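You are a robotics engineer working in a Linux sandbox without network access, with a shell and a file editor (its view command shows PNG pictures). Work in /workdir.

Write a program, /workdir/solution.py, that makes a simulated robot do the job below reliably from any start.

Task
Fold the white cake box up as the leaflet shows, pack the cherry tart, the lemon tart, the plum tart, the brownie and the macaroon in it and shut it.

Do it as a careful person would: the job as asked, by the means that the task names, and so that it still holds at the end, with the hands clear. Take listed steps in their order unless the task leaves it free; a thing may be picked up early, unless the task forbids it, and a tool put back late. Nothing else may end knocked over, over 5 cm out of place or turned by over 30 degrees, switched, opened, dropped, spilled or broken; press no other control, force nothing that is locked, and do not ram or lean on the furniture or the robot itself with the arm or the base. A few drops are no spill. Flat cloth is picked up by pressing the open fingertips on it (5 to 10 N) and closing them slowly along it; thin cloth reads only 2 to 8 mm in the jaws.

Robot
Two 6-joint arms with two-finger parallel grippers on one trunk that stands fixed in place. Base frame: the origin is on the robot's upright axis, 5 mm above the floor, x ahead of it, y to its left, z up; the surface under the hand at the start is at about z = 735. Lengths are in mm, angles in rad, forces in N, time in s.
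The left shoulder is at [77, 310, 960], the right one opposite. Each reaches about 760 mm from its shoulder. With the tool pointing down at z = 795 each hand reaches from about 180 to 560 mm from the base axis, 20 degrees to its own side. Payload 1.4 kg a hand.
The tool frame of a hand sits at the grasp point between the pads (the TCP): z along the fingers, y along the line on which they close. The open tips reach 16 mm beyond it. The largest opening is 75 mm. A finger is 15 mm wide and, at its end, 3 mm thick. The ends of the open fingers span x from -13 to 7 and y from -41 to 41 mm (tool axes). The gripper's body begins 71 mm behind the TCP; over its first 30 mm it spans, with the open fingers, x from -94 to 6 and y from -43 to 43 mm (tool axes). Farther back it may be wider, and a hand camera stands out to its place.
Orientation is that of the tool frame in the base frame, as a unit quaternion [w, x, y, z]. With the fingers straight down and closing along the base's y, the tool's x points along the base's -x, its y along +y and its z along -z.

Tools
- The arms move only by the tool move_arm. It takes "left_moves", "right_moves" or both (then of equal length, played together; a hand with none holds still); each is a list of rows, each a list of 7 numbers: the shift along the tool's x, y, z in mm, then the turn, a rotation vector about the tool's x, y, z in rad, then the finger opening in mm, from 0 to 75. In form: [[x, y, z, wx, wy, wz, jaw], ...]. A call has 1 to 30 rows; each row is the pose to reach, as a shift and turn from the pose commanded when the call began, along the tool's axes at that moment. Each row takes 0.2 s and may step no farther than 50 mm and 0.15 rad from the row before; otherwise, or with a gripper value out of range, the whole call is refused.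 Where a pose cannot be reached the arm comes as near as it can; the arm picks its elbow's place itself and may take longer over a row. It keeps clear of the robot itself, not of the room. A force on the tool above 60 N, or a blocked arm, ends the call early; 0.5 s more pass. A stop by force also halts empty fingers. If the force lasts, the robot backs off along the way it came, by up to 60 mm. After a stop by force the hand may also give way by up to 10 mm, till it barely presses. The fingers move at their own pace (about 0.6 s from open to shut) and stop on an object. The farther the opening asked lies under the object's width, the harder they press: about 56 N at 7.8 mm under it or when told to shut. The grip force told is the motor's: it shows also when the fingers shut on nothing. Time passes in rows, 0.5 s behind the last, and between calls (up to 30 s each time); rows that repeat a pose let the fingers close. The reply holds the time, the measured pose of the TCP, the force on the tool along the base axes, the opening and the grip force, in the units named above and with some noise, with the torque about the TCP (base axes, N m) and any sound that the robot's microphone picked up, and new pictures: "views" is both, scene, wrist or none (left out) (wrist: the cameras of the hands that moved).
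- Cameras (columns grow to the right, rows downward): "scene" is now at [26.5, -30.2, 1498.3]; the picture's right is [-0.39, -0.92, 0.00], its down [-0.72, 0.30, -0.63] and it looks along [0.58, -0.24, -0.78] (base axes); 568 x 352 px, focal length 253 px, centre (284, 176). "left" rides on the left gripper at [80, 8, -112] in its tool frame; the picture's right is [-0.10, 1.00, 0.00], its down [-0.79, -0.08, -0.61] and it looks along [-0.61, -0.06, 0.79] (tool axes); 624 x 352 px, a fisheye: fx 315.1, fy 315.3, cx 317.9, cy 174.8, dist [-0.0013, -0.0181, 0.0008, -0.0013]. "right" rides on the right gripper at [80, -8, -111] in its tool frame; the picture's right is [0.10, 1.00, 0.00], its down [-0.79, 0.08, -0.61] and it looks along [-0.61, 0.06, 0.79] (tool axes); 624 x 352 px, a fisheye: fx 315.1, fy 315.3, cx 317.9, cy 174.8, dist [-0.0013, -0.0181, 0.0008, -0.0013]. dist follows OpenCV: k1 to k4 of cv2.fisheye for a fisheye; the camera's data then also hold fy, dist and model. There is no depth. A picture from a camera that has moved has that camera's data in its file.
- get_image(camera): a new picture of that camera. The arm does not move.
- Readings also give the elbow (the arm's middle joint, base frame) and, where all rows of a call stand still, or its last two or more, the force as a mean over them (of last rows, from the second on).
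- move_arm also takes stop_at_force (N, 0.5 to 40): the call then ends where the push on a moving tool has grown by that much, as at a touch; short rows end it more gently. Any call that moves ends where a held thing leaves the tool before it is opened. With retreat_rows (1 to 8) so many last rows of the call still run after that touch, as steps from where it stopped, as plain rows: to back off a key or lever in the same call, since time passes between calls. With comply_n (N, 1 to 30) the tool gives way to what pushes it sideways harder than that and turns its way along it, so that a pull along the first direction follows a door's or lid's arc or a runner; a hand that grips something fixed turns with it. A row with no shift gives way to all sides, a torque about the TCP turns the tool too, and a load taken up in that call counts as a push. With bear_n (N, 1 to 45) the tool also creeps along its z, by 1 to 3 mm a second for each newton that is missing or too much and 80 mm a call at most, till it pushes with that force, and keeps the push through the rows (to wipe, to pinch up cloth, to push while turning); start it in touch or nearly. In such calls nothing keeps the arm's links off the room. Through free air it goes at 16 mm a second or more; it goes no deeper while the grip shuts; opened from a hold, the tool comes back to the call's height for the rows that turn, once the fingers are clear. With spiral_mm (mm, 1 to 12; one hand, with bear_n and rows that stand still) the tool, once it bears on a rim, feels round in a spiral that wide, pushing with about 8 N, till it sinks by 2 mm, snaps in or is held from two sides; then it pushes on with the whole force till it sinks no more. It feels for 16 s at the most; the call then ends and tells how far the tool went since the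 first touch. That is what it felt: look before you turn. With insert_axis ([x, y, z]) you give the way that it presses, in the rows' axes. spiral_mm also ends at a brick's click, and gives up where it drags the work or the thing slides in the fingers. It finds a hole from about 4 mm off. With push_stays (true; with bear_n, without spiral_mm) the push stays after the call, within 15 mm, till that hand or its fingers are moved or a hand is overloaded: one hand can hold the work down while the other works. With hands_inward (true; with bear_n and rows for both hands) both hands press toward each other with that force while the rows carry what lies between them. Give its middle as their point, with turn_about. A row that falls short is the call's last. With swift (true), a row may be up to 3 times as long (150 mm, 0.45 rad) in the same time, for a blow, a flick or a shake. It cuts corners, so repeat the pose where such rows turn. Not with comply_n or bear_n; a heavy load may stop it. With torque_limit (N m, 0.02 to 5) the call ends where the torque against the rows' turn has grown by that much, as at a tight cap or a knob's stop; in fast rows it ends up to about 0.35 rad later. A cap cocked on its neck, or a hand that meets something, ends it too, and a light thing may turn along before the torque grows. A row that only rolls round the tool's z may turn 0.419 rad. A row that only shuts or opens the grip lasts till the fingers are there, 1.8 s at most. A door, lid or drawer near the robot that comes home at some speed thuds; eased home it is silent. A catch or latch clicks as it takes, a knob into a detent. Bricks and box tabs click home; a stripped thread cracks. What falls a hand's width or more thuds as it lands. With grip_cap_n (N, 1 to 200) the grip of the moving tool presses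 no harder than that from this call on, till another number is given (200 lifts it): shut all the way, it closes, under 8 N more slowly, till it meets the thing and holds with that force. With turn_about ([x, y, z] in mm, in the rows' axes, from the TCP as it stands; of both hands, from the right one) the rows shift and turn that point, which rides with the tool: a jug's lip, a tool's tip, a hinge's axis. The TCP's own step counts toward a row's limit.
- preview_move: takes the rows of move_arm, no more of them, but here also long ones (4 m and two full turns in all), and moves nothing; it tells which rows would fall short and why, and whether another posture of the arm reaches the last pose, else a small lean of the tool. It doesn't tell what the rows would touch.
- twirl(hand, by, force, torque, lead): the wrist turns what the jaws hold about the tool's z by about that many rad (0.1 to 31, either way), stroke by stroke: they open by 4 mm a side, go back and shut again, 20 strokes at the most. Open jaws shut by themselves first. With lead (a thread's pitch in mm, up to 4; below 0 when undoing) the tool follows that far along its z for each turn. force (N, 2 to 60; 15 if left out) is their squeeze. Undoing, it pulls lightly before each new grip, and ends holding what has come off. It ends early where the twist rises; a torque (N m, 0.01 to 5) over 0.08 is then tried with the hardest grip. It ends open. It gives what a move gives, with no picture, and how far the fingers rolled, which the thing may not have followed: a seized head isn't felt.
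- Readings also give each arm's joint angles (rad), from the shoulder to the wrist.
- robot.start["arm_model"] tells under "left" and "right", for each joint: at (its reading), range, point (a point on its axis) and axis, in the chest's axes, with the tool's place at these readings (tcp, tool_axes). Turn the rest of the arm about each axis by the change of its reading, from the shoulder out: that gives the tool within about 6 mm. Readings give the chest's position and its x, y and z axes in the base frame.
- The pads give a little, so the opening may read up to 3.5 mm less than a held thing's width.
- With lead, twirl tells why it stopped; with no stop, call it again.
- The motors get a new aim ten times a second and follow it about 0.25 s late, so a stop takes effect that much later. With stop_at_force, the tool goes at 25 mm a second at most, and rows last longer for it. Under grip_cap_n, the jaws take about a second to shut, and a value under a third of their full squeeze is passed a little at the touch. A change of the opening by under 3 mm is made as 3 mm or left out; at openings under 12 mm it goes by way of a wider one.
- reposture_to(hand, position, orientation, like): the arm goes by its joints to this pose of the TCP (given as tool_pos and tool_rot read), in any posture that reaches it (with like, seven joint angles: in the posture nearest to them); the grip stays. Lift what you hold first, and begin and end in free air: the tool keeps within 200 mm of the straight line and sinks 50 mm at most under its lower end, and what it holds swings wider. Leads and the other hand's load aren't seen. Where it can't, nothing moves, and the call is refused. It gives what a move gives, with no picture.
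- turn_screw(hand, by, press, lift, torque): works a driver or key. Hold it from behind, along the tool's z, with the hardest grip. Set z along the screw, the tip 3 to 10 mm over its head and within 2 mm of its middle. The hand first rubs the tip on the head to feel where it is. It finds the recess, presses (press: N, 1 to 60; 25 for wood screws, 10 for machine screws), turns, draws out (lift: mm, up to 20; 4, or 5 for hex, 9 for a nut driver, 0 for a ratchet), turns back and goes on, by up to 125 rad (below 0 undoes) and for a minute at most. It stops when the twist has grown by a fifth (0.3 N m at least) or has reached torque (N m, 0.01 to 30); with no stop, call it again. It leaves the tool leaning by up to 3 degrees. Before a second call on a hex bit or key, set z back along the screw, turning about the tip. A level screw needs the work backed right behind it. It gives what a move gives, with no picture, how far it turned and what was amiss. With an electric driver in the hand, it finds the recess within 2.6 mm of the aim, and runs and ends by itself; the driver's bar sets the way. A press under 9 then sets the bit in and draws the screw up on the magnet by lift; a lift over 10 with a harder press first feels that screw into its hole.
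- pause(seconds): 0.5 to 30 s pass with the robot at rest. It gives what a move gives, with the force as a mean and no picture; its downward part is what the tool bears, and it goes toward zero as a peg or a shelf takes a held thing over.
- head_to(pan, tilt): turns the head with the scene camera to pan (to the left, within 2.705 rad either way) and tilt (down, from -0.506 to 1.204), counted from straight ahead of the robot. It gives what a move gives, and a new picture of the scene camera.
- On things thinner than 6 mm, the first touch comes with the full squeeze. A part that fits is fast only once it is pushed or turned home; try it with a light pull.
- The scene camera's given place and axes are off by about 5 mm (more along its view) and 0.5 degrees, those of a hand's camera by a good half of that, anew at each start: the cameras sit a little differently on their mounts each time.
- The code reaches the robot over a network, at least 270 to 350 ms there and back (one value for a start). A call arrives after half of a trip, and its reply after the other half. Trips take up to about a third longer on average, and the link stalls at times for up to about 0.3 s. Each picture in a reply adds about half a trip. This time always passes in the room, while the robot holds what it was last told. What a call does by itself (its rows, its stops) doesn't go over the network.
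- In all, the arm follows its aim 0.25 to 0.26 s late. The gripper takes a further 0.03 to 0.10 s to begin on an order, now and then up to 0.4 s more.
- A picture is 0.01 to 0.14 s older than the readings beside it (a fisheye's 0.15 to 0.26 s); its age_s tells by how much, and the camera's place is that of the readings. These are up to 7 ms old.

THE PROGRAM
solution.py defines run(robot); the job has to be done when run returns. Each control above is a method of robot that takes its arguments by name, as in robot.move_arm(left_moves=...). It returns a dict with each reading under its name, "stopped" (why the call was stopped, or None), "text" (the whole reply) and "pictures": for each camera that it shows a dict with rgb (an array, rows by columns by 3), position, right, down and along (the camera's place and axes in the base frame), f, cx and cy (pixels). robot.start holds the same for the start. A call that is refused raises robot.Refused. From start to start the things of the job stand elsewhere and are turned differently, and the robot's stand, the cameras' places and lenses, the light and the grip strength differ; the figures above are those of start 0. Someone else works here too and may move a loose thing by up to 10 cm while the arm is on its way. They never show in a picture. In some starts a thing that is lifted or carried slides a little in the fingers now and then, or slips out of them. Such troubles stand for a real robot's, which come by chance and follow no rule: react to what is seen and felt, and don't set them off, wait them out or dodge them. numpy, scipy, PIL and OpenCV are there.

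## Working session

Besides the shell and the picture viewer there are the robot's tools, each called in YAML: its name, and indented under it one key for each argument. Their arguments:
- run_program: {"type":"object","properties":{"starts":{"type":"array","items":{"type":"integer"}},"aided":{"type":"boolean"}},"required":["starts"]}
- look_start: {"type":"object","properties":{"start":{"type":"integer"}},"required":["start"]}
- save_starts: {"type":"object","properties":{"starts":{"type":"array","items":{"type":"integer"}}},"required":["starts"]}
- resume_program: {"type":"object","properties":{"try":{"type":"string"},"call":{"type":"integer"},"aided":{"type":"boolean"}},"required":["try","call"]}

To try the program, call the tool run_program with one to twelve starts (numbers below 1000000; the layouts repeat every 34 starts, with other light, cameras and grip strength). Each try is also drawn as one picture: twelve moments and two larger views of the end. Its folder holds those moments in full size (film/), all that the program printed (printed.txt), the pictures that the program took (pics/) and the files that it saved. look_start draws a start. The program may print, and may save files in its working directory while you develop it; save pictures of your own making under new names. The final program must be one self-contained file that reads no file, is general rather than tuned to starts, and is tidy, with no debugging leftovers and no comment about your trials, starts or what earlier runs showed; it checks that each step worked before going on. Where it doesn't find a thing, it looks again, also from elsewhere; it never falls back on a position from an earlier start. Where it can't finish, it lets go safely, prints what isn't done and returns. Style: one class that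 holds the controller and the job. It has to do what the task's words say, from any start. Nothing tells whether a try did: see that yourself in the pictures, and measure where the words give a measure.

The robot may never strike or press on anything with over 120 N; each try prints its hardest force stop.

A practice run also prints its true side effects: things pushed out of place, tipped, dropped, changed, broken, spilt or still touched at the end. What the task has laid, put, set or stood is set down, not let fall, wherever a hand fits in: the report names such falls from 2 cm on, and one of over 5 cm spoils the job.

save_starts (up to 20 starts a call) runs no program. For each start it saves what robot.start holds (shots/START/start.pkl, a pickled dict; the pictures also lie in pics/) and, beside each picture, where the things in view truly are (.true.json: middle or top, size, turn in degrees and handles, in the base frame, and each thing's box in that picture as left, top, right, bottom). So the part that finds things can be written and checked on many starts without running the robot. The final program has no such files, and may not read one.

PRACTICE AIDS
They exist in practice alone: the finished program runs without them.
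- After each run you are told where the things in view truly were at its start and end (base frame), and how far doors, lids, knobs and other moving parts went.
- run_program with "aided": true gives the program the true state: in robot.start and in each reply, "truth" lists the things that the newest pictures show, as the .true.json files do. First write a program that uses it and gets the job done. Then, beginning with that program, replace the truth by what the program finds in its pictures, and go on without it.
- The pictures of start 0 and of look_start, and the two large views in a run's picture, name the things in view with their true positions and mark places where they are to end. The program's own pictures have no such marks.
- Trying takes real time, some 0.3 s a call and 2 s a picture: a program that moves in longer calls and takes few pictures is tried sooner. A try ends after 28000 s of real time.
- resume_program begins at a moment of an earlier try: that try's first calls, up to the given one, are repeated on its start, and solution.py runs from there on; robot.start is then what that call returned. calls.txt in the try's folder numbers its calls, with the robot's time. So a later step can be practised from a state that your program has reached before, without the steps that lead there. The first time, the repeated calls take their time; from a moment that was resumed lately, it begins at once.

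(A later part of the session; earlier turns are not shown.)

run_program:
  starts: [19,23,29,31,27,30]
  aided: true

```text
start 19: the program ran to its end; ended at 504 s after 112 calls; force stops 1, the hardest at 64 N; side effects: cake box on the floor; picture: runs/100_start19/film.png
truly, at the start (base frame, mm): white cake box middle [480.0, -255.0, 745.0], turned 159.0 degrees; cherry tart middle [415.0, 105.0, 767.0], turned -130.0 degrees; white cake box inside top [479.0, -257.0, 747.0], turned 159.0 degrees; lemon tart middle [467.0, 166.0, 767.0], turned -93.0 degrees; plum tart middle [520.0, 226.0, 767.0], turned -56.0 degrees; brownie middle [495.0, 84.0, 768.0], turned -122.0 degrees; macaroon middle [554.0, 152.0, 768.0], turned -130.0 degrees; white cake box right front ear middle [410.0, -111.0, 745.0], turned to 0.0 degrees (shut 90.0, open 0.0); white cake box right side middle [371.0, -213.0, 745.0], turned to 0.0 degrees (shut 90.0, open 0.0); cooling board middle [496.0, 142.0, 750.0], turned -40.0 degrees; white cake box right back ear middle [332.0, -312.0, 745.0], turned to 0.0 degrees (shut 90.0, open 0.0); white cake box front wall middle [519.0, -155.0, 745.0], turned to -0.0 degrees (shut 90.0, open 0.0); white cake box wall top middle [528.0, -133.0, 745.0], turned to -0.0 degrees (shut 90.0, open 0.0); white cake box inner wall middle [536.0, -111.0, 745.0], turned to 0.0 degrees (shut 90.0, open 0.0); white cake box back wall middle [441.0, -355.0, 745.0], turned to -0.0 degrees (shut 90.0, open 0.0); white cake box right lid wing middle [303.0, -414.0, 745.0], turned to 0.0 degrees (shut 90.0, open 0.0)
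truly, at the end (base frame, mm): white cake box middle [348.0, -249.0, 27.0], turned 4.0 degrees; cherry tart middle [410.0, 117.0, 767.0], turned -133.0 degrees; white cake box inside top [348.0, -251.0, 26.0], turned 4.0 degrees; lemon tart middle [465.0, 174.0, 767.0], turned -96.0 degrees; plum tart middle [520.0, 232.0, 767.0], turned -59.0 degrees; brownie middle [488.0, 91.0, 768.0], turned -125.0 degrees; macaroon middle [550.0, 156.0, 768.0], turned -133.0 degrees
truly, parts that move: white cake box right front ear turns from 90 (shut) to 0 (open) degrees: 0 at the start, -20.7 to 1 on the way, -4.4 at the end; white cake box right side turns from 90 (shut) to 0 (open) degrees: 0 at the start, 0 to 143.5 on the way, 82 at the end; white cake box right back ear turns from 90 (shut) to 0 (open) degrees: 0 at the start, -20.7 to 0.9 on the way, -4.4 at the end; white cake box front wall turns from 90 (shut) to 0 (open) degrees: -0 at the start, -0 to 0.4 on the way, 0.2 at the end; white cake box wall top turns from 90 (shut) to 0 (open) degrees: -0 at the start, -0 to -0 on the way, -0 at the end; white cake box inner wall turns from 90 (shut) to 0 (open) degrees: 0 at the start, 0 to 0 on the way, -0 at the end; white cake box back wall turns from 90 (shut) to 0 (open) degrees: -0 at the start, -0.1 to 0.1 on the way, 0 at the end; white cake box right lid wing turns from 90 (shut) to 0 (open) degrees: 0 at the start, 0 to 0 on the way, 0 at the end
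Not done: fold the other side up, fold the right back ear in, fold the left back ear in, fold the right front ear in, fold the left front ear in, crease the top of the front wall, fold the front wall up, roll the inner wall over and lock its tabs, fold the right wing in, fold the left wing in, fold the flap in, fold the back wall up, bring the box to where it can be shut, pack the cherry tart, pack the lemon tart, pack the plum tart, pack the brownie, pack the macaroon, shut the lid.

start 23: the program ran to its end; ended at 868 s after 189 calls; force stops 1, the hardest at 60 N; side effects: none; picture: runs/100_start23/film.png
truly, at the start (base frame, mm): white cake box middle [480.0, -284.0, 743.0], turned 166.0 degrees; cherry tart middle [494.0, 191.0, 764.0], turned 84.0 degrees; white cake box inside top [480.0, -286.0, 744.0], turned 166.0 degrees; lemon tart middle [485.0, 111.0, 764.0], turned 121.0 degrees; plum tart middle [476.0, 32.0, 764.0], turned 158.0 degrees; brownie middle [416.0, 164.0, 765.0], turned 92.0 degrees; macaroon middle [406.0, 74.0, 766.0], turned 84.0 degrees; white cake box right front ear middle [394.0, -149.0, 743.0], turned to 0.0 degrees (shut 90.0, open 0.0); white cake box right side middle [367.0, -255.0, 743.0], turned to 0.0 degrees (shut 90.0, open 0.0); white cake box wall top middle [513.0, -157.0, 743.0], turned to -0.0 degrees (shut 90.0, open 0.0); white cake box inner wall middle [519.0, -134.0, 743.0], turned to 0.0 degrees (shut 90.0, open 0.0); white cake box front wall middle [507.0, -180.0, 743.0], turned to -0.0 degrees (shut 90.0, open 0.0); cooling board middle [448.0, 115.0, 747.0], turned 174.0 degrees; white cake box right back ear middle [340.0, -358.0, 743.0], turned to 0.0 degrees (shut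 90.0, open 0.0); white cake box back wall middle [453.0, -388.0, 743.0], turned to -0.0 degrees (shut 90.0, open 0.0); white cake box left front ear middle [621.0, -208.0, 743.0], turned to 0.0 degrees (shut 90.0, open 0.0)
truly, at the end (base frame, mm): white cake box middle [455.0, -290.0, 743.0], turned 176.0 degrees; cherry tart middle [494.0, 191.0, 764.0], turned 84.0 degrees; white cake box inside top [455.0, -292.0, 744.0], turned 176.0 degrees; lemon tart middle [485.0, 111.0, 764.0], turned 121.0 degrees; plum tart middle [476.0, 32.0, 764.0], turned 158.0 degrees; brownie middle [416.0, 164.0, 765.0], turned 92.0 degrees; macaroon middle [406.0, 74.0, 766.0], turned 84.0 degrees; white cake box right lid wing middle [333.0, -494.0, 743.0], turned to 0.2 degrees (shut 90.0, open 0.0); white cake box right back ear middle [371.0, -369.0, 768.0], turned to 87.5 degrees (shut 90.0, open 0.0); white cake box right side middle [354.0, -283.0, 763.0], turned to 77.9 degrees (shut 90.0, open 0.0); white cake box lid middle [441.0, -499.0, 743.0], turned to -0.0 degrees (shut 90.0, open 0.0); white cake box back wall middle [448.0, -397.0, 743.0], turned to -0.0 degrees (shut 90.0, open 0.0); white cake box lid flap middle [434.0, -597.0, 743.0], turned to 0.5 degrees (shut 90.0, open 0.0); white cake box left back ear middle [527.0, -379.0, 767.0], turned to 88.6 degrees (shut 90.0, open 0.0); white cake box right front ear middle [385.0, -197.0, 768.0], turned to 77.5 degrees (shut 90.0, open 0.0); white cake box left lid wing middle [548.0, -509.0, 743.0], turned to 0.2 degrees (shut 90.0, open 0.0)
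truly, parts that move: white cake box right front ear turns from 90 (shut) to 0 (open) degrees: 0 at the start, -15.1 to 145 on the way, 77.5 at the end; white cake box right side turns from 90 (shut) to 0 (open) degrees: 0 at the start, 0 to 141.6 on the way, 77.9 at the end; white cake box wall top turns from 90 (shut) to 0 (open) degrees: -0 at the start, -0.1 to 41.4 on the way, 14.8 at the end; white cake box inner wall turns from 90 (shut) to 0 (open) degrees: 0 at the start, -0.1 to 135.2 on the way, 74 at the end; white cake box front wall turns from 90 (shut) to 0 (open) degrees: -0 at the start, -0.1 to 93.4 on the way, 50.6 at the end; white cake box right back ear turns from 90 (shut) to 0 (open) degrees: 0 at the start, -15.1 to 169.4 on the way, 87.5 at the end; white cake box back wall turns from 90 (shut) to 0 (open) degrees: -0 at the start, -2 to 0.9 on the way, -0 at the end; white cake box left front ear turns from 90 (shut) to 0 (open) degrees: 0 at the start, -15.1 to 149.6 on the way, 81.3 at the end
Not done: roll the inner wall over and lock its tabs, fold the right wing in, fold the left wing in, fold the flap in, fold the back wall up, bring the box to where it can be shut, pack the cherry tart, pack the lemon tart, pack the plum tart, pack the brownie, pack the macaroon, shut the lid.

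start 29: the program ran to its end; ended at 315 s after 82 calls; force stops 1, the hardest at 60 N; side effects: none; picture: runs/100_start29/film.png
truly, at the start (base frame, mm): white cake box middle [478.0, -219.0, 743.0], turned 169.0 degrees; cherry tart middle [523.0, 82.0, 765.0], turned -128.0 degrees; white cake box inside top [478.0, -220.0, 745.0], turned 169.0 degrees; lemon tart middle [573.0, 145.0, 765.0], turned -91.0 degrees; plum tart middle [623.0, 207.0, 765.0], turned -54.0 degrees; brownie middle [604.0, 63.0, 766.0], turned -120.0 degrees; macaroon middle [660.0, 134.0, 766.0], turned -128.0 degrees; white cake box right front ear middle [383.0, -90.0, 743.0], turned to 0.0 degrees (shut 90.0, open 0.0); white cake box right side middle [363.0, -197.0, 743.0], turned to 0.0 degrees (shut 90.0, open 0.0); white cake box right back ear middle [344.0, -302.0, 743.0], turned to 0.0 degrees (shut 90.0, open 0.0); white cake box front wall middle [498.0, -113.0, 743.0], turned to -0.0 degrees (shut 90.0, open 0.0); white cake box wall top middle [502.0, -90.0, 743.0], turned to -0.0 degrees (shut 90.0, open 0.0); white cake box inner wall middle [507.0, -67.0, 743.0], turned to 0.0 degrees (shut 90.0, open 0.0); white cake box back wall middle [458.0, -324.0, 743.0], turned to -0.0 degrees (shut 90.0, open 0.0); white cake box right lid wing middle [333.0, -407.0, 743.0], turned to 0.0 degrees (shut 90.0, open 0.0); white cake box left front ear middle [613.0, -133.0, 743.0], turned to 0.0 degrees (shut 90.0, open 0.0)
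truly, at the end (base frame, mm): white cake box middle [317.0, -209.0, 743.0], turned 179.0 degrees; cherry tart middle [523.0, 82.0, 765.0], turned -128.0 degrees; white cake box inside top [317.0, -210.0, 745.0], turned 179.0 degrees; lemon tart middle [573.0, 145.0, 765.0], turned -91.0 degrees; plum tart middle [623.0, 207.0, 765.0], turned -54.0 degrees; brownie middle [604.0, 63.0, 766.0], turned -120.0 degrees; macaroon middle [660.0, 134.0, 766.0], turned -128.0 degrees; white cake box lid flap middle [310.0, -515.0, 743.0], turned to 0.0 degrees (shut 90.0, open 0.0); white cake box right lid wing middle [204.0, -418.0, 743.0], turned to 0.0 degrees (shut 90.0, open 0.0); white cake box lid middle [312.0, -418.0, 743.0], turned to -0.0 degrees (shut 90.0, open 0.0); white cake box right back ear middle [215.0, -313.0, 763.0], turned to -1.2 degrees (shut 90.0, open 0.0); white cake box back wall middle [315.0, -316.0, 743.0], turned to 0.0 degrees (shut 90.0, open 0.0); white cake box left lid wing middle [420.0, -423.0, 743.0], turned to 0.0 degrees (shut 90.0, open 0.0); white cake box left back ear middle [432.0, -318.0, 743.0], turned to 0.2 degrees (shut 90.0, open 0.0); white cake box right side middle [218.0, -206.0, 764.0], turned to 81.2 degrees (shut 90.0, open 0.0); white cake box left side middle [435.0, -212.0, 743.0], turned to 0.1 degrees (shut 90.0, open 0.0)
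truly, parts that move: white cake box right front ear turns from 90 (shut) to 0 (open) degrees: 0 at the start, -15.6 to 0.5 on the way, -1.4 at the end; white cake box right side turns from 90 (shut) to 0 (open) degrees: 0 at the start, 0 to 141.5 on the way, 81.2 at the end; white cake box right back ear turns from 90 (shut) to 0 (open) degrees: 0 at the start, -15.6 to 0.5 on the way, -1.2 at the end; white cake box front wall turns from 90 (shut) to 0 (open) degrees: -0 at the start, -0 to 0.6 on the way, 0.2 at the end; white cake box wall top turns from 90 (shut) to 0 (open) degrees: -0 at the start, -0 to -0 on the way, 0 at the end; white cake box inner wall turns from 90 (shut) to 0 (open) degrees: 0 at the start, 0 to 0 on the way, -0 at the end; white cake box back wall turns from 90 (shut) to 0 (open) degrees: -0 at the start, -0 to 0.2 on the way, 0 at the end; white cake box right lid wing turns from 90 (shut) to 0 (open) degrees: 0 at the start, 0 to 0 on the way, 0 at the end
Not done: fold the other side up, fold the right back ear in, fold the left back ear in, fold the right front ear in, fold the left front ear in, crease the top of the front wall, fold the front wall up, roll the inner wall over and lock its tabs, fold the right wing in, fold the left wing in, fold the flap in, fold the back wall up, bring the box to where it can be shut, pack the cherry tart, pack the lemon tart, pack the plum tart, pack the brownie, pack the macaroon, shut the lid.

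start 31: the program ran to its end; ended at 1043 s after 227 calls; force stops 0; side effects: none; picture: runs/100_start31/film.png
truly, at the start (base frame, mm): white cake box middle [410.0, -6.0, 733.0], turned -164.0 degrees; cherry tart middle [317.0, 404.0, 754.0], turned 107.0 degrees; white cake box inside top [411.0, -7.0, 734.0], turned -164.0 degrees; lemon tart middle [339.0, 327.0, 754.0], turned 144.0 degrees; plum tart middle [361.0, 250.0, 754.0], turned -179.0 degrees; brownie middle [255.0, 349.0, 755.0], turned 115.0 degrees; macaroon middle [280.0, 262.0, 756.0], turned 107.0 degrees; white cake box right front ear middle [268.0, 67.0, 733.0], turned to 0.0 degrees (shut 90.0, open 0.0); white cake box right side middle [297.0, -38.0, 733.0], turned to 0.0 degrees (shut 90.0, open 0.0); white cake box front wall middle [381.0, 97.0, 733.0], turned to -0.0 degrees (shut 90.0, open 0.0); white cake box wall top middle [374.0, 120.0, 733.0], turned to -0.0 degrees (shut 90.0, open 0.0); white cake box inner wall middle [368.0, 143.0, 733.0], turned to 0.0 degrees (shut 90.0, open 0.0); white cake box right back ear middle [327.0, -140.0, 733.0], turned to 0.0 degrees (shut 90.0, open 0.0); cooling board middle [304.0, 316.0, 737.0], turned -163.0 degrees; white cake box back wall middle [440.0, -109.0, 733.0], turned to -0.0 degrees (shut 90.0, open 0.0); white cake box left front ear middle [493.0, 131.0, 733.0], turned to 0.0 degrees (shut 90.0, open 0.0)
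truly, at the end (base frame, mm): white cake box middle [384.0, -205.0, 733.0], turned -172.0 degrees; cherry tart middle [317.0, 404.0, 754.0], turned 107.0 degrees; white cake box inside top [384.0, -207.0, 734.0], turned -172.0 degrees; lemon tart middle [339.0, 327.0, 754.0], turned 144.0 degrees; plum tart middle [361.0, 250.0, 754.0], turned -179.0 degrees; brownie middle [255.0, 349.0, 755.0], turned 115.0 degrees; macaroon middle [280.0, 262.0, 756.0], turned 107.0 degrees; white cake box right lid wing middle [305.0, -429.0, 733.0], turned to 0.3 degrees (shut 90.0, open 0.0); cooling board middle [304.0, 316.0, 737.0], turned -163.0 degrees; white cake box right back ear middle [319.0, -299.0, 756.0], turned to 87.7 degrees (shut 90.0, open 0.0); white cake box lid middle [412.0, -412.0, 733.0], turned to -0.0 degrees (shut 90.0, open 0.0); white cake box lid flap middle [425.0, -509.0, 733.0], turned to 0.6 degrees (shut 90.0, open 0.0); white cake box back wall middle [398.0, -311.0, 733.0], turned to 0.0 degrees (shut 90.0, open 0.0); white cake box right side middle [285.0, -218.0, 753.0], turned to 80.9 degrees (shut 90.0, open 0.0); white cake box left back ear middle [472.0, -277.0, 757.0], turned to 88.9 degrees (shut 90.0, open 0.0); white cake box left lid wing middle [519.0, -400.0, 733.0], turned to 0.1 degrees (shut 90.0, open 0.0)
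truly, parts that move: white cake box right front ear turns from 90 (shut) to 0 (open) degrees: 0 at the start, -27.2 to 148.7 on the way, 81.9 at the end; white cake box right side turns from 90 (shut) to 0 (open) degrees: 0 at the start, 0 to 146 on the way, 80.9 at the end; white cake box front wall turns from 90 (shut) to 0 (open) degrees: -0 at the start, -0.1 to 91.6 on the way, 58.1 at the end; white cake box wall top turns from 90 (shut) to 0 (open) degrees: -0 at the start, -0 to 44.5 on the way, 14.8 at the end; white cake box inner wall turns from 90 (shut) to 0 (open) degrees: 0 at the start, -0.1 to 127.9 on the way, 74.9 at the end; white cake box right back ear turns from 90 (shut) to 0 (open) degrees: 0 at the start, -27.2 to 170.2 on the way, 87.7 at the end; white cake box back wall turns from 90 (shut) to 0 (open) degrees: -0 at the start, -2.1 to 0.4 on the way, 0 at the end; white cake box left front ear turns from 90 (shut) to 0 (open) degrees: 0 at the start, -14.9 to 144.3 on the way, 82.8 at the end
The right hand could not be parked: a move ended early (out of reach).
The left hand could not be parked: a move ended early (out of reach).
Not done: roll the inner wall over and lock its tabs, fold the right wing in, fold the left wing in, fold the flap in, fold the back wall up, bring the box to where it can be shut, pack the cherry tart, pack the lemon tart, pack the plum tart, pack the brownie, pack the macaroon, shut the lid.

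start 27: the program ran to its end; ended at 473 s after 118 calls; force stops 0; side effects: cake board was pushed out of place; picture: runs/100_start27/film.png
truly, at the start (base frame, mm): white cake box middle [490.0, 3.0, 751.0], turned -142.0 degrees; cherry tart middle [563.0, 430.0, 773.0], turned 101.0 degrees; white cake box inside top [491.0, 2.0, 753.0], turned -142.0 degrees; lemon tart middle [577.0, 351.0, 773.0], turned 138.0 degrees; plum tart middle [591.0, 273.0, 773.0], turned 175.0 degrees; brownie middle [496.0, 381.0, 774.0], turned 109.0 degrees; macaroon middle [512.0, 293.0, 774.0], turned 101.0 degrees; white cake box right front ear middle [331.0, 16.0, 751.0], turned to -0.0 degrees (shut 90.0, open 0.0); white cake box right side middle [398.0, -69.0, 751.0], turned to -0.0 degrees (shut 90.0, open 0.0); white cake box wall top middle [409.0, 106.0, 751.0], turned to 0.0 degrees (shut 90.0, open 0.0); white cake box inner wall middle [395.0, 125.0, 751.0], turned to 0.0 degrees (shut 90.0, open 0.0); white cake box front wall middle [424.0, 87.0, 751.0], turned to -0.1 degrees (shut 90.0, open 0.0); white cake box right back ear middle [464.0, -153.0, 751.0], turned to 0.0 degrees (shut 90.0, open 0.0); cooling board middle [541.0, 344.0, 756.0], turned -169.0 degrees; white cake box left front ear middle [515.0, 161.0, 751.0], turned to -0.0 degrees (shut 90.0, open 0.0); white cake box back wall middle [556.0, -81.0, 751.0], turned to -0.0 degrees (shut 90.0, open 0.0)
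truly, at the end (base frame, mm): white cake box middle [614.0, 115.0, 751.0], turned -146.0 degrees; cherry tart middle [574.0, 523.0, 773.0], turned 150.0 degrees; white cake box inside top [615.0, 114.0, 753.0], turned -146.0 degrees; lemon tart middle [642.0, 480.0, 773.0], turned -174.0 degrees; plum tart middle [708.0, 431.0, 773.0], turned -138.0 degrees; brownie middle [566.0, 441.0, 774.0], turned 158.0 degrees; macaroon middle [640.0, 392.0, 774.0], turned 149.0 degrees; white cake box inner wall middle [529.0, 244.0, 752.0], turned to -0.0 degrees (shut 90.0, open 0.0); cooling board middle [623.0, 454.0, 756.0], turned -119.0 degrees
truly, parts that move: white cake box right front ear turns from 90 (shut) to 0 (open) degrees: -0 at the start, -0 to 0.4 on the way, 0.4 at the end; white cake box right side turns from 90 (shut) to 0 (open) degrees: -0 at the start, -0 to 1.1 on the way, 0.1 at the end; white cake box wall top turns from 90 (shut) to 0 (open) degrees: 0 at the start, 0 to 0 on the way, -0 at the end; white cake box inner wall turns from 90 (shut) to 0 (open) degrees: 0 at the start, 0 to 0 on the way, -0 at the end; white cake box front wall turns from 90 (shut) to 0 (open) degrees: -0.1 at the start, -0.1 to 0.4 on the way, 0.1 at the end; white cake box right back ear turns from 90 (shut) to 0 (open) degrees: 0 at the start, 0 to 0.5 on the way, 0.5 at the end; white cake box left front ear turns from 90 (shut) to 0 (open) degrees: -0 at the start, -0 to 0.1 on the way, 0.1 at the end; white cake box back wall turns from 90 (shut) to 0 (open) degrees: -0 at the start, -0 to 0.1 on the way, -0 at the end
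Not done: fold one side up, fold the other side up, fold the right back ear in, fold the left back ear in, fold the right front ear in, fold the left front ear in, crease the top of the front wall, fold the front wall up, roll the inner wall over and lock its tabs, fold the right wing in, fold the left wing in, fold the flap in, fold the back wall up, bring the box to where it can be shut, pack the cherry tart, pack the lemon tart, pack the plum tart, pack the brownie, pack the macaroon, shut the lid.

start 30: the program ran to its end; ended at 325 s after 71 calls; force stops 0; side effects: cake box on the floor; picture: runs/100_start30/film.png
truly, at the start (base frame, mm): white cake box middle [485.0, -19.0, 738.0], turned -168.0 degrees; cherry tart middle [411.0, 355.0, 759.0], turned 155.0 degrees; white cake box inside top [486.0, -21.0, 740.0], turned -168.0 degrees; lemon tart middle [483.0, 320.0, 759.0], turned -168.0 degrees; plum tart middle [555.0, 286.0, 759.0], turned -131.0 degrees; brownie middle [411.0, 272.0, 761.0], turned 163.0 degrees; macaroon middle [492.0, 233.0, 761.0], turned 155.0 degrees; white cake box right front ear middle [349.0, 64.0, 738.0], turned to 0.0 degrees (shut 90.0, open 0.0); white cake box right side middle [370.0, -42.0, 738.0], turned to 0.0 degrees (shut 90.0, open 0.0); white cake box right back ear middle [392.0, -147.0, 738.0], turned to 0.0 degrees (shut 90.0, open 0.0); white cake box front wall middle [464.0, 86.0, 738.0], turned to -0.0 degrees (shut 90.0, open 0.0); white cake box wall top middle [459.0, 110.0, 738.0], turned to -0.0 degrees (shut 90.0, open 0.0); white cake box inner wall middle [454.0, 133.0, 738.0], turned to 0.0 degrees (shut 90.0, open 0.0); cooling board middle [468.0, 287.0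, 743.0], turned -115.0 degrees; white cake box back wall middle [507.0, -124.0, 738.0], turned to -0.0 degrees (shut 90.0, open 0.0); white cake box right lid wing middle [422.0, -248.0, 738.0], turned to 0.0 degrees (shut 90.0, open 0.0)
truly, at the end (base frame, mm): white cake box middle [253.0, -530.0, -2.0], turned 153.0 degrees; cherry tart middle [411.0, 355.0, 759.0], turned 155.0 degrees; white cake box inside top [252.0, -531.0, 0.0], turned 153.0 degrees; lemon tart middle [483.0, 320.0, 759.0], turned -168.0 degrees; plum tart middle [555.0, 286.0, 759.0], turned -131.0 degrees; brownie middle [411.0, 272.0, 761.0], turned 163.0 degrees; macaroon middle [493.0, 233.0, 761.0], turned 155.0 degrees; cooling board middle [468.0, 287.0, 743.0], turned -115.0 degrees
truly, parts that move: white cake box right front ear turns from 90 (shut) to 0 (open) degrees: 0 at the start, -17.7 to 0 on the way, -2.9 at the end; white cake box right side turns from 90 (shut) to 0 (open) degrees: 0 at the start, 0 to 144.4 on the way, 77.8 at the end; white cake box right back ear turns from 90 (shut) to 0 (open) degrees: 0 at the start, -17.9 to 0 on the way, -2.9 at the end; white cake box front wall turns from 90 (shut) to 0 (open) degrees: -0 at the start, -0 to 0.4 on the way, 0.2 at the end; white cake box wall top turns from 90 (shut) to 0 (open) degrees: -0 at the start, -0 to -0 on the way, -0 at the end; white cake box inner wall turns from 90 (shut) to 0 (open) degrees: 0 at the start, 0 to 0 on the way, -0 at the end; white cake box back wall turns from 90 (shut) to 0 (open) degrees: -0 at the start, -0 to 0.2 on the way, -0 at the end; white cake box right lid wing turns from 90 (shut) to 0 (open) degrees: 0 at the start, 0 to 0 on the way, 0 at the end
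Not done: fold the other side up, fold the right back ear in, fold the left back ear in, fold the right front ear in, fold the left front ear in, crease the top of the front wall, fold the front wall up, roll the inner wall over and lock its tabs, fold the right wing in, fold the left wing in, fold the flap in, fold the back wall up, bring the box to where it can be shut, pack the cherry tart, pack the lemon tart, pack the plum tart, pack the brownie, pack the macaroon, shut the lid.
```

```bash
cd /workdir; dev/sm.sh 100
```

```text
== 100_start19: slides 4
 26 FAIL the box does not look as it should ['<lambda>:1931', 'fold_flap:1173', 'see:2033', 'see:881']
 43 FAIL the right arm cannot reach a pose ['<lambda>:1931', 'fold_flap:1170', 'bend:2037', 'bend:1150', 'move:438', 'aims:423']
 61 FAIL the right arm cannot reach a pose ['<lambda>:1931', 'fold_flap:1170', 'bend:2037', 'bend:1150', 'move:438', 'aims:423']
 95 !! stopped in row 11 (right hand): the force on the tool passed its limit at 6 bend
 95 FAIL a move ended early (stopped in row 11 (right hand): the force on the tool passed its limit at 64 N (the readin ['<lambda>:1931', 'fold_flap:1170', 'bend:2037', '
 96 !! heard: thud park
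104 FAIL the box is not seen as it should be ['look_again:1957']
108 FAIL the box is not seen as it should be ['look_again:1957']
112 FAIL the box is not seen as it should be ['look_again:1957']
112 END t 504 cpu 62
Not done: fold the other side up, fold the right back ear in, fold the left back ear in, fold the ri
== 100_start23: slides 3
 28 !! stopped in row 11 (right hand): the force on the tool passed its limit at 6 bend
 28 FAIL a move ended early (stopped in row 11 (right hand): the force on the tool passed its limit at 60 N (the readin ['<lambda>:1931', 'fold_flap:1170', 'bend:2037', '
130 FAIL the left arm cannot reach a pose ['double_wall:1386', 'squeeze_home:1351', 'move:438', 'aims:423']
146 FAIL the left arm cannot reach a pose ['double_wall:1386', 'squeeze_home:1351', 'move:438', 'aims:423']
165 FAIL the left arm cannot reach a pose ['double_wall:1386', 'squeeze_home:1351', 'move:438', 'aims:423']
183 FAIL the inner wall jams on the ears ['double_wall:1385', 'roll_down:1332']
189 END t 868 cpu 97
Not done: roll the inner wall over and lock its tabs, fold the right wing in, fold the left wing in,
== 100_start27: slides 2
 36 FAIL the left arm cannot reach a pose ['<lambda>:1931', 'fold_flap:1170', 'bend:2037', 'bend:1150', 'move:438', 'aims:423']
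 69 FAIL the left arm cannot reach a pose ['<lambda>:1931', 'fold_flap:1170', 'bend:2037', 'bend:1150', 'move:438', 'aims:423']
 98 FAIL the left arm cannot reach a pose ['<lambda>:1931', 'fold_flap:1170', 'bend:2037', 'bend:1150', 'move:438', 'aims:423']
117 FAIL the left arm cannot reach a pose ['<lambda>:1931', 'fold_flap:1170', 'bend:2037', 'bend:1150', 'move:438', 'aims:423']
118 END t 472 cpu 26
Not done: fold one side up, fold the other side up, fold the right back ear in, fold the left back e
== 100_start29: slides 0
 31 !! stopped in row 4 (right hand): the force on the tool passed its limit at 60 bend
 31 FAIL a move ended early (stopped in row 4 (right hand): the force on the tool passed its limit at 60 N (the reading ['<lambda>:1931', 'fold_flap:1170', 'bend:2037', '
 43 FAIL the box does not look as it should ['<lambda>:1931', 'fold_flap:1173', 'see:2033', 'see:881']
 52 FAIL the box does not look as it should ['<lambda>:1931', 'fold_flap:1173', 'see:2033', 'see:881']
 81 FAIL a flap springs back too far ['<lambda>:1931', 'fold_flap:1176']
 82 END t 315 cpu 22
Not done: fold the other side up, fold the right back ear in, fold the left back ear in, fold the ri
== 100_start30: slides 1
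 39 FAIL a flap springs back too far ['<lambda>:1931', 'fold_flap:1176']
 59 FAIL the box does not look as it should ['<lambda>:1931', 'fold_flap:1173', 'see:2033', 'see:881']
 66 FAIL the box does not look as it should ['<lambda>:1931', 'fold_flap:1173', 'see:2033', 'see:881']
 67 !! heard: thud, thud, thud park
 71 FAIL the box is not seen as it should be ['look_again:1957']
 71 END t 325 cpu 42
Not done: fold the other side up, fold the right back ear in, fold the left back ear in, fold the ri
== 100_start31: slides 3
 24 FAIL a flap springs back too far ['<lambda>:1931', 'fold_flap:1176']
 71 FAIL the box does not look as it should ['<lambda>:1931', 'fold_flap:1173', 'see:2033', 'see:881']
161 !! right hand out of reach, approached as far as the arm can: row 1 (row 1: the arm would meet the other arm; short by 30.0 mm and 0.017 rad) park
161 FAIL a move ended early (out of reach) ['double_wall:1385', 'roll_down:1336', 'park:602', 'travel:596', 'move:465']
162 !! right hand out of reach, approached as far as the arm can: row 1 (row 1: the arm would meet the other arm; short by 41.0 mm and 0.017 rad) park
164 !! left hand out of reach, approached as far as the arm can: row 6 (row 6: the arm would meet the other arm; short by 33.0 mm and 0.0 rad) park
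168 !! heard: thud look_again
187 FAIL the left arm cannot reach a pose ['double_wall:1386', 'squeeze_home:1351', 'move:438', 'aims:423']
206 FAIL the left arm cannot reach a pose ['double_wall:1386', 'squeeze_home:1351', 'move:438', 'aims:423']
224 FAIL the left arm cannot reach a pose ['double_wall:1386', 'squeeze_home:1351', 'move:438', 'aims:423']
227 END t 1043 cpu 131
Not done: roll the inner wall over and lock its tabs, fold the right wing in, fold the left wing in,
```

```bash
cd /workdir; W=130 dev/nt.sh 100_27 8 36 | head -30; cat dev/fl.py | head -20; cat dev/tips.py | head -20
```

```text
 10 catch t-2.5 P28 w66 g20
 11 bend sideR plan 58 jaw 44 w 43 g 0.1
 12 see 0.90 sideR=24 moved [10.3 11.5 2.2] ERR sideR 24/0
 13 bend sideR plan 87 jaw 40 w 40 g 0.1
 14 see 0.95 sideR=1 
 19 catch t-0.8 P30 w58 g7
 20 bend sideR plan 59 jaw 44 w 42 g 0.2
 21 see 0.84 sideR=27 moved [14.5 10.3 1.7] ERR sideR 27/1
 22 bend sideR plan 92 jaw 38 w 38 g 0.1
 23 see 0.96 sideR=0 moved [1. 4.5 -0.7] 
 25 catch t-3.2 P30 w61 g20
 26 bend sideR plan 58 jaw 44 w 43 g 0.0
 27 see 0.87 sideR=24 moved [13.1 11.2 -0.2] ERR sideR 24/1
 28 bend sideR plan 87 jaw 41 w 39 g 0.1
 29 see 0.95 sideR=2 
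 34 catch t-0.8 P30 w58 g8
 35 bend sideR plan 60 jaw 44 w 44 g 0.0
 36 see 0.88 sideR=22 moved [15. 9.5 -0.7] ERR sideR 22/1
 36 FAIL the left arm cannot reach a pose ['<lambda>:1931', 'fold_flap:1170', 'bend:2037', 'bend:1150', 'move:438', 'aims:423']
"""fl.py RUN: flap steps, compact"""
import sys,glob,re
for d in sorted(glob.glob('/workdir/runs/'+sys.argv[1].replace('_','_start')+'*')):
    print(d[-3:]); out=''
    for l in open(d+'/notes.txt'):
        m=re.match(r' *(\d+) [A-Z]{3,} .*?(\S+) room',l)
        if m or 'END' in l:
            if '>' in out: print(out[:230])
            out=m and f' {m[1]} {m[2]}'; name=None
        m=re.search(r'catch t(\S+) P(\d+) w(\d+) g(\d+)',l)
        if m: out+=f' ({m[1]} P{m[2]} w{m[3]} g{m[4]})'.replace(' P24','')
        m=re.search(r'bend (\w+) plan',l)
        if m:
            if not name: out=m[1]+out
            name=m[1]
        m=out and name and re.search('see.* '+name+r'=(-?\d+)',l)
        if m: out+='>'+m[1]
"""tips.py RUN hand crease from to: fingertips (out, up, along) from a crease after each call"""
import sys; sys.path.insert(0,'/workdir/dev')
from ov import *
run,h,cr,a,b=sys.argv[1:6]; L=load(runs(run.replace('_','_start'))[0])
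for n in range(int(a),int(b)+1):
    s,r,e=at(L,n)
    if h+'_moves' not in e['args'] and not r.get('truth'): continue
    F=S.inverse(s.crease(cr)); T=F@s.tool(h); G=F@s.goal[h].pose; w=r[h+'_gripper_width']; j=w/2+1.2; g=s.goal[h].jaw/2+1.2
    f=lambda T,j: sorted(S.apply(T,S.TIP+[[0,j,0],[0,-j,0]])[:,1:].round().astype(int).tolist())
    tl=lambda T: round(np.degrees(np.arctan2(T[1,2],-T[2,2])))
    print(n,e['tag'].split('/')[-1],f(T,j),tl(T),'goal',f(G,g),tl(G),'F',(F[:3,:3]@r[h+'_ft_force']).round(),'w',w,'g',r[h+'_grasp_force'],{k:round(s.truth[k]['now']) for k in sys.argv[6:] if s.tt.get(k)==n} or '')
```

```bash
cd /workdir; python3 dev/fl.py 100 | cut -c1-200; python3 dev/tips.py 100_27 left sideR 9 13 sideR;  python3 dev/bx.py 100_27 8 14 sideR
```

```text
t19
sideR 8 r+1/0/0) (-2.5 P28 w65 g22)>13 (-2.5 P28 w65 g21)>18 (-2.5 P28 w66 g24)>18 (-3.2 P30 w66 g22)>8
sideR 30 r+1/25/22) (-3.2 P30 w66 g23)>15 (-2.5 P28 w66 g22)>16 (-3.2 P30 w65 g23)>19>7
sideR 49 r+1/50/22) (-3.9 P34 w65 g28)>27>27>38>38
sideR 65 r+1/50/22)>76>81
sideL 76 r-1/0/0) (-2.5 P28 w68 g21)>1 (-3.2 P30 w64 g25)>1 (-3.9 P34 w60 g17)>4 (-2.5 P34 w67 g34)
t23
sideR 8 r+1/50/22) (-2.5 P28 w63 g18)>23>39>78
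sideL 35 r-1/0/0)>36>78
top 84 r+1/0/0 (-2.5 P28 w74 g8)>1 (-3.2 P30 w72 g10)>2 (-3.9 P34 w74 g14)>1 (-2.5 P34 w67 g15)>22>37>72
front 106 r+1/0/0>11>20>20>40
front 118 l+1/-45/24)>46
front 135 l+1/-45/24)>51
front 152 l+1/-45/24)>47
t27
sideR 7 l-1/25/12) (-2.5 P28 w66 g20)>24>1 (-0.8 P30 w58 g7)>27>0 (-3.2 P30 w61 g20)>24>2 (-0.8 P30 w58 g8)>22>3
sideR 38 l-1/50/22) (0.4 P30 w60 g14)>17 (-2.5 P28 w62 g14)>23>0 (-3.9 P34 w61 g20)>19>0 (-3.9 P34 w60 g16)>23>0 (-3.9 P34 w60 g15)>19>0
sideR 73 l-1/50/22) (-3.9 P34 w61 g20)>25>1 (-2.5 P34 w60 g15)>25>1 (-0.1 P34 w58 g6)>18 (2.3 P28 w58 g7)>1
sideR 107 l-1/50/22) (-2.5 P34 w61 g20)>2 (-3.2 P34 w61 g19)>22
t29
sideR 8 r-1/0/0) (-2.5 P28 w66 g21)>24>42>76>81
sideL 23 r+1/50/0) (-2.5 P28 w66 g23)>0 (-3.2 P30 w62 g29)>1
sideL 38 r-1/50/0) (-3.2 P30 w65 g23)>0
sideL 46 r-1/50/0) (-3.9 P34 w60 g18)>1
sideL 54 r-1/-50/0) (-2.5 P34 w67 g34)>2 (-3.2 P34 w61 g25)>22>0 (-3.2 P34 w62 g29)>3 (-2.7 P34 w60 g17)>3 (-2.5 P34 w61 g23)>2
t30
sideR 7 l-1/50/22) (-2.5 P28 w65 g22)>25>42>80
sideL 22 r-1/25/12) (-2.5 P28 w67 g21)>0 (-3.2 P30 w66 g26)>0 (-3.9 P34 w62 g25)>-0 (-2.5 P34 w66 g34)>-0>0
sideL 41 r-1/-25/0) (-3.2 P30 w68 g27)>4 (-3.9 P34 w63 g34)>5 (-2.5 P34 w68 g32)>5 (-3.2 P34 w62 g28)>8
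t31
sideL 7 l+1/-25/12) (-2.5 P28 w65 g20)>1 (-3.2 P30 w63 g21)>1 (-3.9 P34 w63 g32)>1 (-2.5 P34 w60 g17)>1>-1
sideL 26 l+1/-50/0) (-3.2 P30 w64 g27)>4 (-3.9 P34 w62 g26)>8 (-2.5 P28 w65 g21)>24>47>80
sideR 51 r+1/50/22) (-2.5 P28 w62 g19)>1 (-3.2 P30 w59 g12)>7 (-3.9 P34 w59 g15)>8
sideR 75 r+1/-50/22) (-3.2 P30 w61 g21)>24>48>81
top 126 l+1/0/12 (-2.5 P28 w66 g12)>12>20>33>71
front 138 r+1/0/22>9>19>25>28
front 149 l+1/45/0)>43
front 174 l+1/45/0)>48
front 191 l+1/45/0)>41
9 bend [[-23, -2], [54, -3]] -1 goal [[-28, 4], [49, 1]] -2 F [-1. -1. 24.] w 75.1 g 0.1 {'sideR': 0}
10 catch_edge [[-27, -7], [41, -9]] -2 goal [[-19, 4], [40, 1]] -2 F [-3.  4. 29.] w 66.2 g 19.9 {'sideR': 0}
11 bend [[-59, -7], [-17, 11]] 23 goal [[-23, 9], [17, 33]] 32 F [ 3.  5. 30.] w 43.0 g 0.1 {'sideR': 0}
12 unbend [[-12, 66], [65, 66]] 1 goal [[-14, 69], [63, 69]] 0 F [ 2.  0. -0.] w 74.7 g 0.1 {'sideR': 0}
13 bend [[-29, -3], [7, 19]] 31 goal [[-29, 7], [7, 30]] 32 F [-0.  1. 26.] w 40.1 g 0.1 {'sideR': 0}
8 hover [487.   4. 750. 218.] true [490.0, 3.0, 751.0] 218.0 tilt 0  sideR 0/-0
9 bend [487.   4. 750. 218.] true [490.0, 3.0, 751.0] 218.0 tilt 0  sideR 0/0
10 catch_edge [487.   4. 750. 218.] true [489.0, 3.0, 751.0] 218.0 tilt 0  sideR 0/0
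11 bend [487.   4. 750. 218.] true [517.0, 31.0, 751.0] 219.0 tilt 0  sideR 0/0
12 unbend [498.  16. 749. 220.] true [504.0, 19.0, 751.0] 220.0 tilt 0  sideR 24/0
13 bend [498.  16. 749. 220.] true [501.0, 17.0, 751.0] 220.0 tilt 0  sideR 24/0
14 unbend [499.  18. 749. 220.] true [502.0, 18.0, 751.0] 220.0 tilt 0  sideR 1/0
```

```bash
cd /workdir; for r in 068 086 090; do python3 dev/fl.py $r | grep -v '^front' | cut -c1-140; done; python3 -c "import mujoco" ; ls runs/090_start19 | head -20; ls runs/09[1-4]* -d
```

```text
t25
sideR 7 r+1/0/12)>23>41>78
sideL 17 r-1/50/22)>24>41>77
top 68 r+1/0/12>13>21>30>41>74
wingR 135 r+1/0/0>33>86
wingL 144 r-1/-25/0>24>84
flap 154 r-1/25/12>25>58
t26
sideR 7 r+1/-50/-12)>1>25>41>94
sideL 24 r-1/0/12)>26>42>80
top 72 r+1/0/0>14>23>30>41>67
wingR 127 r+1/0/0>21>85
wingL 134 r+1/0/0>23>80>89
flap 147 r-1/0/0>22>56
t27
sideR 7 l-1/25/12)>9>29>77
sideL 18 l+1/-25/22)>0>2>0>0>0>0>-0
sideL 45 l+1/-50/22)>0>-0>1>0>0>0>-0
sideL 71 l+1/-25/22)>0>1>1>1>1>1>1
sideL 96 l+1/-25/22)>2>2>3>4>3>3
t28
sideR 7 r-1/-50/-12)>-0>0>1>0>0>0>2
sideL 33 r+1/-25/0)>27>42>76>82
sideR 52 r+1/-50/-12)>26>41>77>82
top 98 r+1/0/12>14>24>30>43>69
t19
sideR 8 r+1/0/0)>25>41>77>82
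sideL 22 r-1/25/12)>2>2>2>-0
sideL 39 r-1/0/12)>2>2>22>31>76>81
top 101 r+1/0/12>-0>13>29>36>70
t23
sideR 7 r+1/25/22)>-1>-1>23>41>78
sideL 46 r-1/0/0)>30>76>82
top 98 r+1/0/0>24>38>70
t29
sideR 8 r-1/0/0)>25>44>76>81
sideL 24 r+1/25/-12)>1>2>0>1
sideL 39 r+1/50/-12)>0>1>0>1
sideL 57 r+1/50/-12)>1>1>1>1
sideL 75 r+1/50/-12)>1>0>1
t30
sideR 7 l-1/50/22)>25>43>80
sideL 22 l+1/-50/22)>23>39>78
top 67 l+1/0/12>18>35>67
t31
t32
sideR 7 r-1/-25/12)>0>3>25>46>77>82
sideL 34 r+1/0/0)>23>43>78
top 81 r+1/0/0>17>31>37>71
t19
sideR 8 r+1/0/0) (-3.9 w66 g5)>25>41>77
sideL 21 r-1/50/22) (-3.0 w69 g4)>6 (-3.9 P30 w68 g6)>27>32>75>78
top 86 r+1/0/0 (-4.8 w68 g4)>12>19>26>32>42>66
wingR 156 r-1/-25/0 (-3.0 w67 g7)>16>40>94
wingL 168 r+1/0/0 (-3.0 w62 g5)>29>87
flap 177 r-1/0/0 (-5.7 w67 g6)>37>61
t23
sideR 7 r+1/25/22) (-3.0 w70 g6)>-1 (-3.0 P30 w70 g10)>-0 (-3.9 P34 w70 g8)>0>2
sideR 27 r+1/-25/22) (-3.0 w67 g5)>22>37>78>78
sideL 47 r-1/0/0) (-3.0 w65 g5)>0 (-3.0 P30 w70 g6)>9>30>76>82
top 108 r+1/0/0 (-4.8 w73 g8)>14>23>29>88
t29
sideR 8 r-1/0/0) (-3.9 w63 g23)>-0 (-3.9 P30 w64 g6)>-0 (-3.9 P30 w66 g5)>-0>1
sideR 32 r+1/-25/0) (-3.9 w66 g8)>3 (-3.9 P30 w65 g7)>25>45>77>81
sideL 53 r-1/50/12) (-3.0 w65 g8)>4 (-3.0 P30 w67 g6)>6 (-3.0 P36 w68 g7)>31>78
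top 118 r+1/0/0 (-4.8 w65 g6)>11>17>26>39>70
wingR 155 r+1/25/0 (-3.0 w67 g5)>-0 (-3.0 P30 w69 g4)>-0 (-3.0 P32 w69 g4)>-0>-0
wingR 175 r+1/25/0 (-3.0 w67 g10)>1 (-3.0 P30 w67 g4)>0 (-3.0 P30 w68 g5)>1>-0
wingR 196 r-1/25/22 (-3.0 w65 g11)>1 (-3.0 P30 w67 g4)>1 (-3.0 P30 w66 g7)>1>-1
wingR 220 r+1/0/22 (-3.0 w67 g7)>1 (-3.9 P30 w63 g7)>-0 (-3.9 P32 w66 g6)>0
t31
sideL 7 l+1/0/22) (-3.9 w66 g4)>1 (-4.8 P30 w63 g16)>1 (-5.7 P36 w70 g5)>1>-1
sideL 31 l+1/-50/12) (-3.9 w63 g9)>4 (-3.9 P30 w68 g5)>5 (-5.7 P36 w63 g13)>26
sideL 58 l+1/-25/22)>47>78
sideR 73 r+1/25/12) (-3.9 w65 g8)>1 (-3.9 P30 w67 g5)>25>48>81
top 130 r+1/0/12 (-3.9 w67 g4)>1 (-4.8 P30 w68 g11)>13>21>28>36>70
wingR 176 r-1/-25/22 (-3.9 w67 g7)>1 (-3.0 P30 w71 g9)>1 (-4.8 P36 w66 g21)>2>-0
wingR 210 r+1/25/12 (-3.9 w68 g10)>-1 (-4.8 P30 w69 g5)>-0 (-4.8 P36 w72 g4)>2>2
wingR 234 r+1/25/12 (-3.9 w69 g6)>2 (-4.8 P30 w68 g11)>47>89
wingL 252 r-1/0/0 (-3.0 w67 g4)>7 (-3.9 P30 w68 g5)>4 (-3.9 P36 w69 g5)>5 (-3.9 P36 w68 g6)>5 (-4.8 P36 w69 g4)>5 (-3.9 P36 w66 g8)>7 (-3.9 
wingL 297 r-1/25/12 (-3.9 w69 g6)>3 (-3.9 P30 w67 g7)>3 (-3.9 P36 w72 g5)>0
wingL 320 r-1/0/22 (-3.0 w66 g6)>0 (-4.8 P30 w70 g5)>2 (-4.8 P36 w70 g8)>2>1
wingL 344 r-1/25/22 (-3.0 w72 g5)>3 (-3.9 P30 w69 g8)>3 (-3.9 P36 w68 g6)
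calls.txt
film
film.png
log.pkl
notes.txt
pics
printed.txt
solution.py
runs/091_start31
runs/092_start31
runs/093_start31
runs/094_start31
```

```bash
cd /workdir; sed -n '/^def exp/,$p' runs/094_start31/solution.py | grep -v '^STATE'; cut -c1-110 runs/094_start31/notes.txt | head -14; sed -n '/def bend/,/return reached/p' runs/068_start27/solution.py | head -24
```

```text
def exp(s):
  h='right'; name='wingL'; st=Stance(h,-1,0,0); fr0=s.crease(name)
  for P,fin in product((30,24,18),(0,-5)):
    out=[]
    for tilt,cap in product((-1.5,-2.5,-3.5),(13,20)):
        s.loosen(**{name:(0,.1)}); fr=s.crease(name)
        def at(t,jaw,z=0,P=0,f=0): return s.fingertip(fr,st,(-38,CARD+z),t,75,(f,-P),-40)._replace(jaw=jaw)
        M=lambda r:int((inverse(fr)[:3,:3]@r[h+'_moment']*10).round()[0])
        def T(): T=inverse(fr)@s.tool(h); return np.degrees(np.arctan2(T[1,2],-T[2,2]))
        r=s.move(right=[at(0,75,10),at(tilt,75,5),at(tilt,75,-1)._replace(speed=30),at(tilt,75,0,P),at(tilt,75,0,P,fin),at(tilt,57,0,P,fin)],hold=5,grip=cap)
        o=f"{T():.1f}M{M(r)}w{r[h+'_gripper_width']:.0f}g{r[h+'_grasp_force']:.0f}"
        r=s.move(right=[at(0,54,0,P,fin),at(4,51,0,P,fin)],hold=0,views='wrist',speed=45)
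        out.append(o+(f"={s.truth[name]['now']:.0f}" if r[h+'_grasp_force']>2 else 'x'))
        d=(inverse(fr0)@fr)[1,3]+8
        s.see(s.move(right=[at(3,75,0,P)]*3+[at(3,75,0,14,-np.clip(3+d*.25,0,7))]*4*int(d>5)+[at(0,75,0,8),at(0,75,3),at(0,75,60)],hold=2,grip=200,views='wrist'))
    s.say(P,fin,*out,'rest',s.truth[name]['now'],round(d))
256   see 0.77   ERR box[  3.3  15.3 -10.1] 2.2 t0
259   see 0.77   ERR box[  3.5  14.9 -10.2] 2.2 t0
262   see 0.76   ERR box[  2.8  15.1 -10.2] 2.4 t0
265   see 0.77   ERR box[  2.4  15.3 -10.2] 2.4 t0
268   see 0.75   ERR box[  1.7  16.7 -10.3] 2.7 t0
271   see 0.75   ERR box[  0.8  15.2 -10.2] 2.6 t0
271 30 0 -2.3M-9w68g15x -1.9M-9w66g16x -2.1M-6w67g11x -2.3M-8w65g16x -2.4M-7w64g11x -2.3M-4w65g16x rest 0.2 15
274   see 0.74   ERR box[  1.1  16.6 -10.3] 2.6 t0
277   see 0.75   ERR box[  1.3  15.3 -10.3] 2.5 t0
280   see 0.76   ERR box[  1.7  16.5 -10.4] 2.7 t0
283   see 0.74   ERR box[  0.9  16.1 -10.4] 2.7 t0
286   see 0.74   ERR box[  1.   16.4 -10.4] 2.8 t0
289   see 0.74   ERR box[  0.8  16.7 -10.5] 2.8 t0
289 30 -5 -3.1M-4w68g15=13 -3.2M-7w66g16=14 -3.2M-5w66g14=13 -3.2M-2w66g16=14 -3.1M-2w63g9x -3.2M-2w64g16=14 r
    def bend(self, name, stance, target):
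        """One stroke on a flap, which stays held. Returns the angle planned and the maker of the waypoints."""
        def plan():
            length, start, extent, height = self.profile(name)
            inset = min(48. if name == 'front' else 36., 68 - extent)
            path = self.stroke(length, inset, max(0., start), target + start - self.angle(name))
            at = partial(self.astride, self.crease(name), stance, inset)
            return path, at, at(0, 75, max(height + 20, 58))

        hand = stance.hand
        if np.linalg.norm(gap(self.goal[hand].pose, plan()[2].pose) * [1, 1, .3, 100, 100, 100]) > 25:
            self.hover(hand, lambda: plan()[2])
        path, at, above = plan()
        tilt = 1.3 * path[0][0]
        ways = [above, at(tilt, 75, 5), at(tilt, 75, -1)._replace(speed=30), at(tilt, 75, press=PRESS)]
        ways = [way._replace(speed=way.speed or 100) for way in ways]
        if tilt:
            self.move(**{hand: ways}, hold=1)
            tilt, ways = self.balance(hand, at, tilt), []
        _, last_jaw, last_angle = path[-1]
        reached = last_angle - path[0][2] + self.angle(name)
        through, flat = reached > target - 3, self.angle(name) < FLAT
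        for k, (step, jaw, angle) in enumerate([(tilt, *path[0][1:])] * 4 + path[1:]):
            pinch = jaw - (9 + flat * step / 4) * (angle < last_angle - 5 or not through)
```

```bash
cd /workdir; ls dev | tr '\n' ' '; ls *.md dev/*.md dev/*.txt 2>/dev/null; for r in 003 004 005 006 007 008 009 010; do d=$(ls -d runs/${r}_* | head -1); echo "== $d: $(grep -c . $d/calls.txt) calls; $(grep -n -i 'scoop\|wedge\|under' $d/solution.py | head -2 | cut -c1-120)"; done
```

```text
an1.py an2.py an3.py an4.py an5.py an6.py an_arms.py base0.py bx.py cam.py dbg.py e_ear.py e_part.py e_roll.py e_x.py earsim.py exp.py exp1.py exp_arms.py exp_click.py exp_horn.py exp_lift.py exp_lift2.py exp_pack.py exp_roll.py exp_shut.py exp_stroke.py exp_stroke2.py exp_tuck.py fake.py fk.sh fl.py jt.py kin.py lib.py logs.py lp.py mk.sh mont.py nt.sh old old_p1.txt ortho.py ov.py p0_head.py p1_arm.py p2_see.py p3_survey.py p4_fold.py p5_plan.py p6_pack.py p7_shut.py p8_job.py part.sh pd.py pd2.py pd3.py reach.py sm.sh st_bend.py st_first.py t_drag.py t_first.py t_pack.py t_roll.py t_roll2.py t_see.py t_shut.py tab.py tab2.py tips.py tr.py vis.py zoom.py dev/old_p1.txt
== runs/003_start2: 11 calls; 
== runs/004_start2: 22 calls; 
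== runs/005_start2: 146 calls; 
== runs/006_start2: 27 calls; 3:Lengths are in mm and poses are 4x4 matrices. The box frame has its origin on the table under the
== runs/007_start2: 4 calls; 3:Lengths are in mm and poses are 4x4 matrices. The box frame has its origin on the table under the
== runs/008_start20: 36 calls; 3:Lengths are in mm and poses are 4x4 matrices. The box frame has its origin on the table under the
== runs/009_start20: 29 calls; 3:Lengths are in mm and poses are 4x4 matrices. The box frame has its origin on the table under the
== runs/010_start20: 25 calls; 3:Lengths are in mm and poses are 4x4 matrices. The box frame has its origin on the table under the
```

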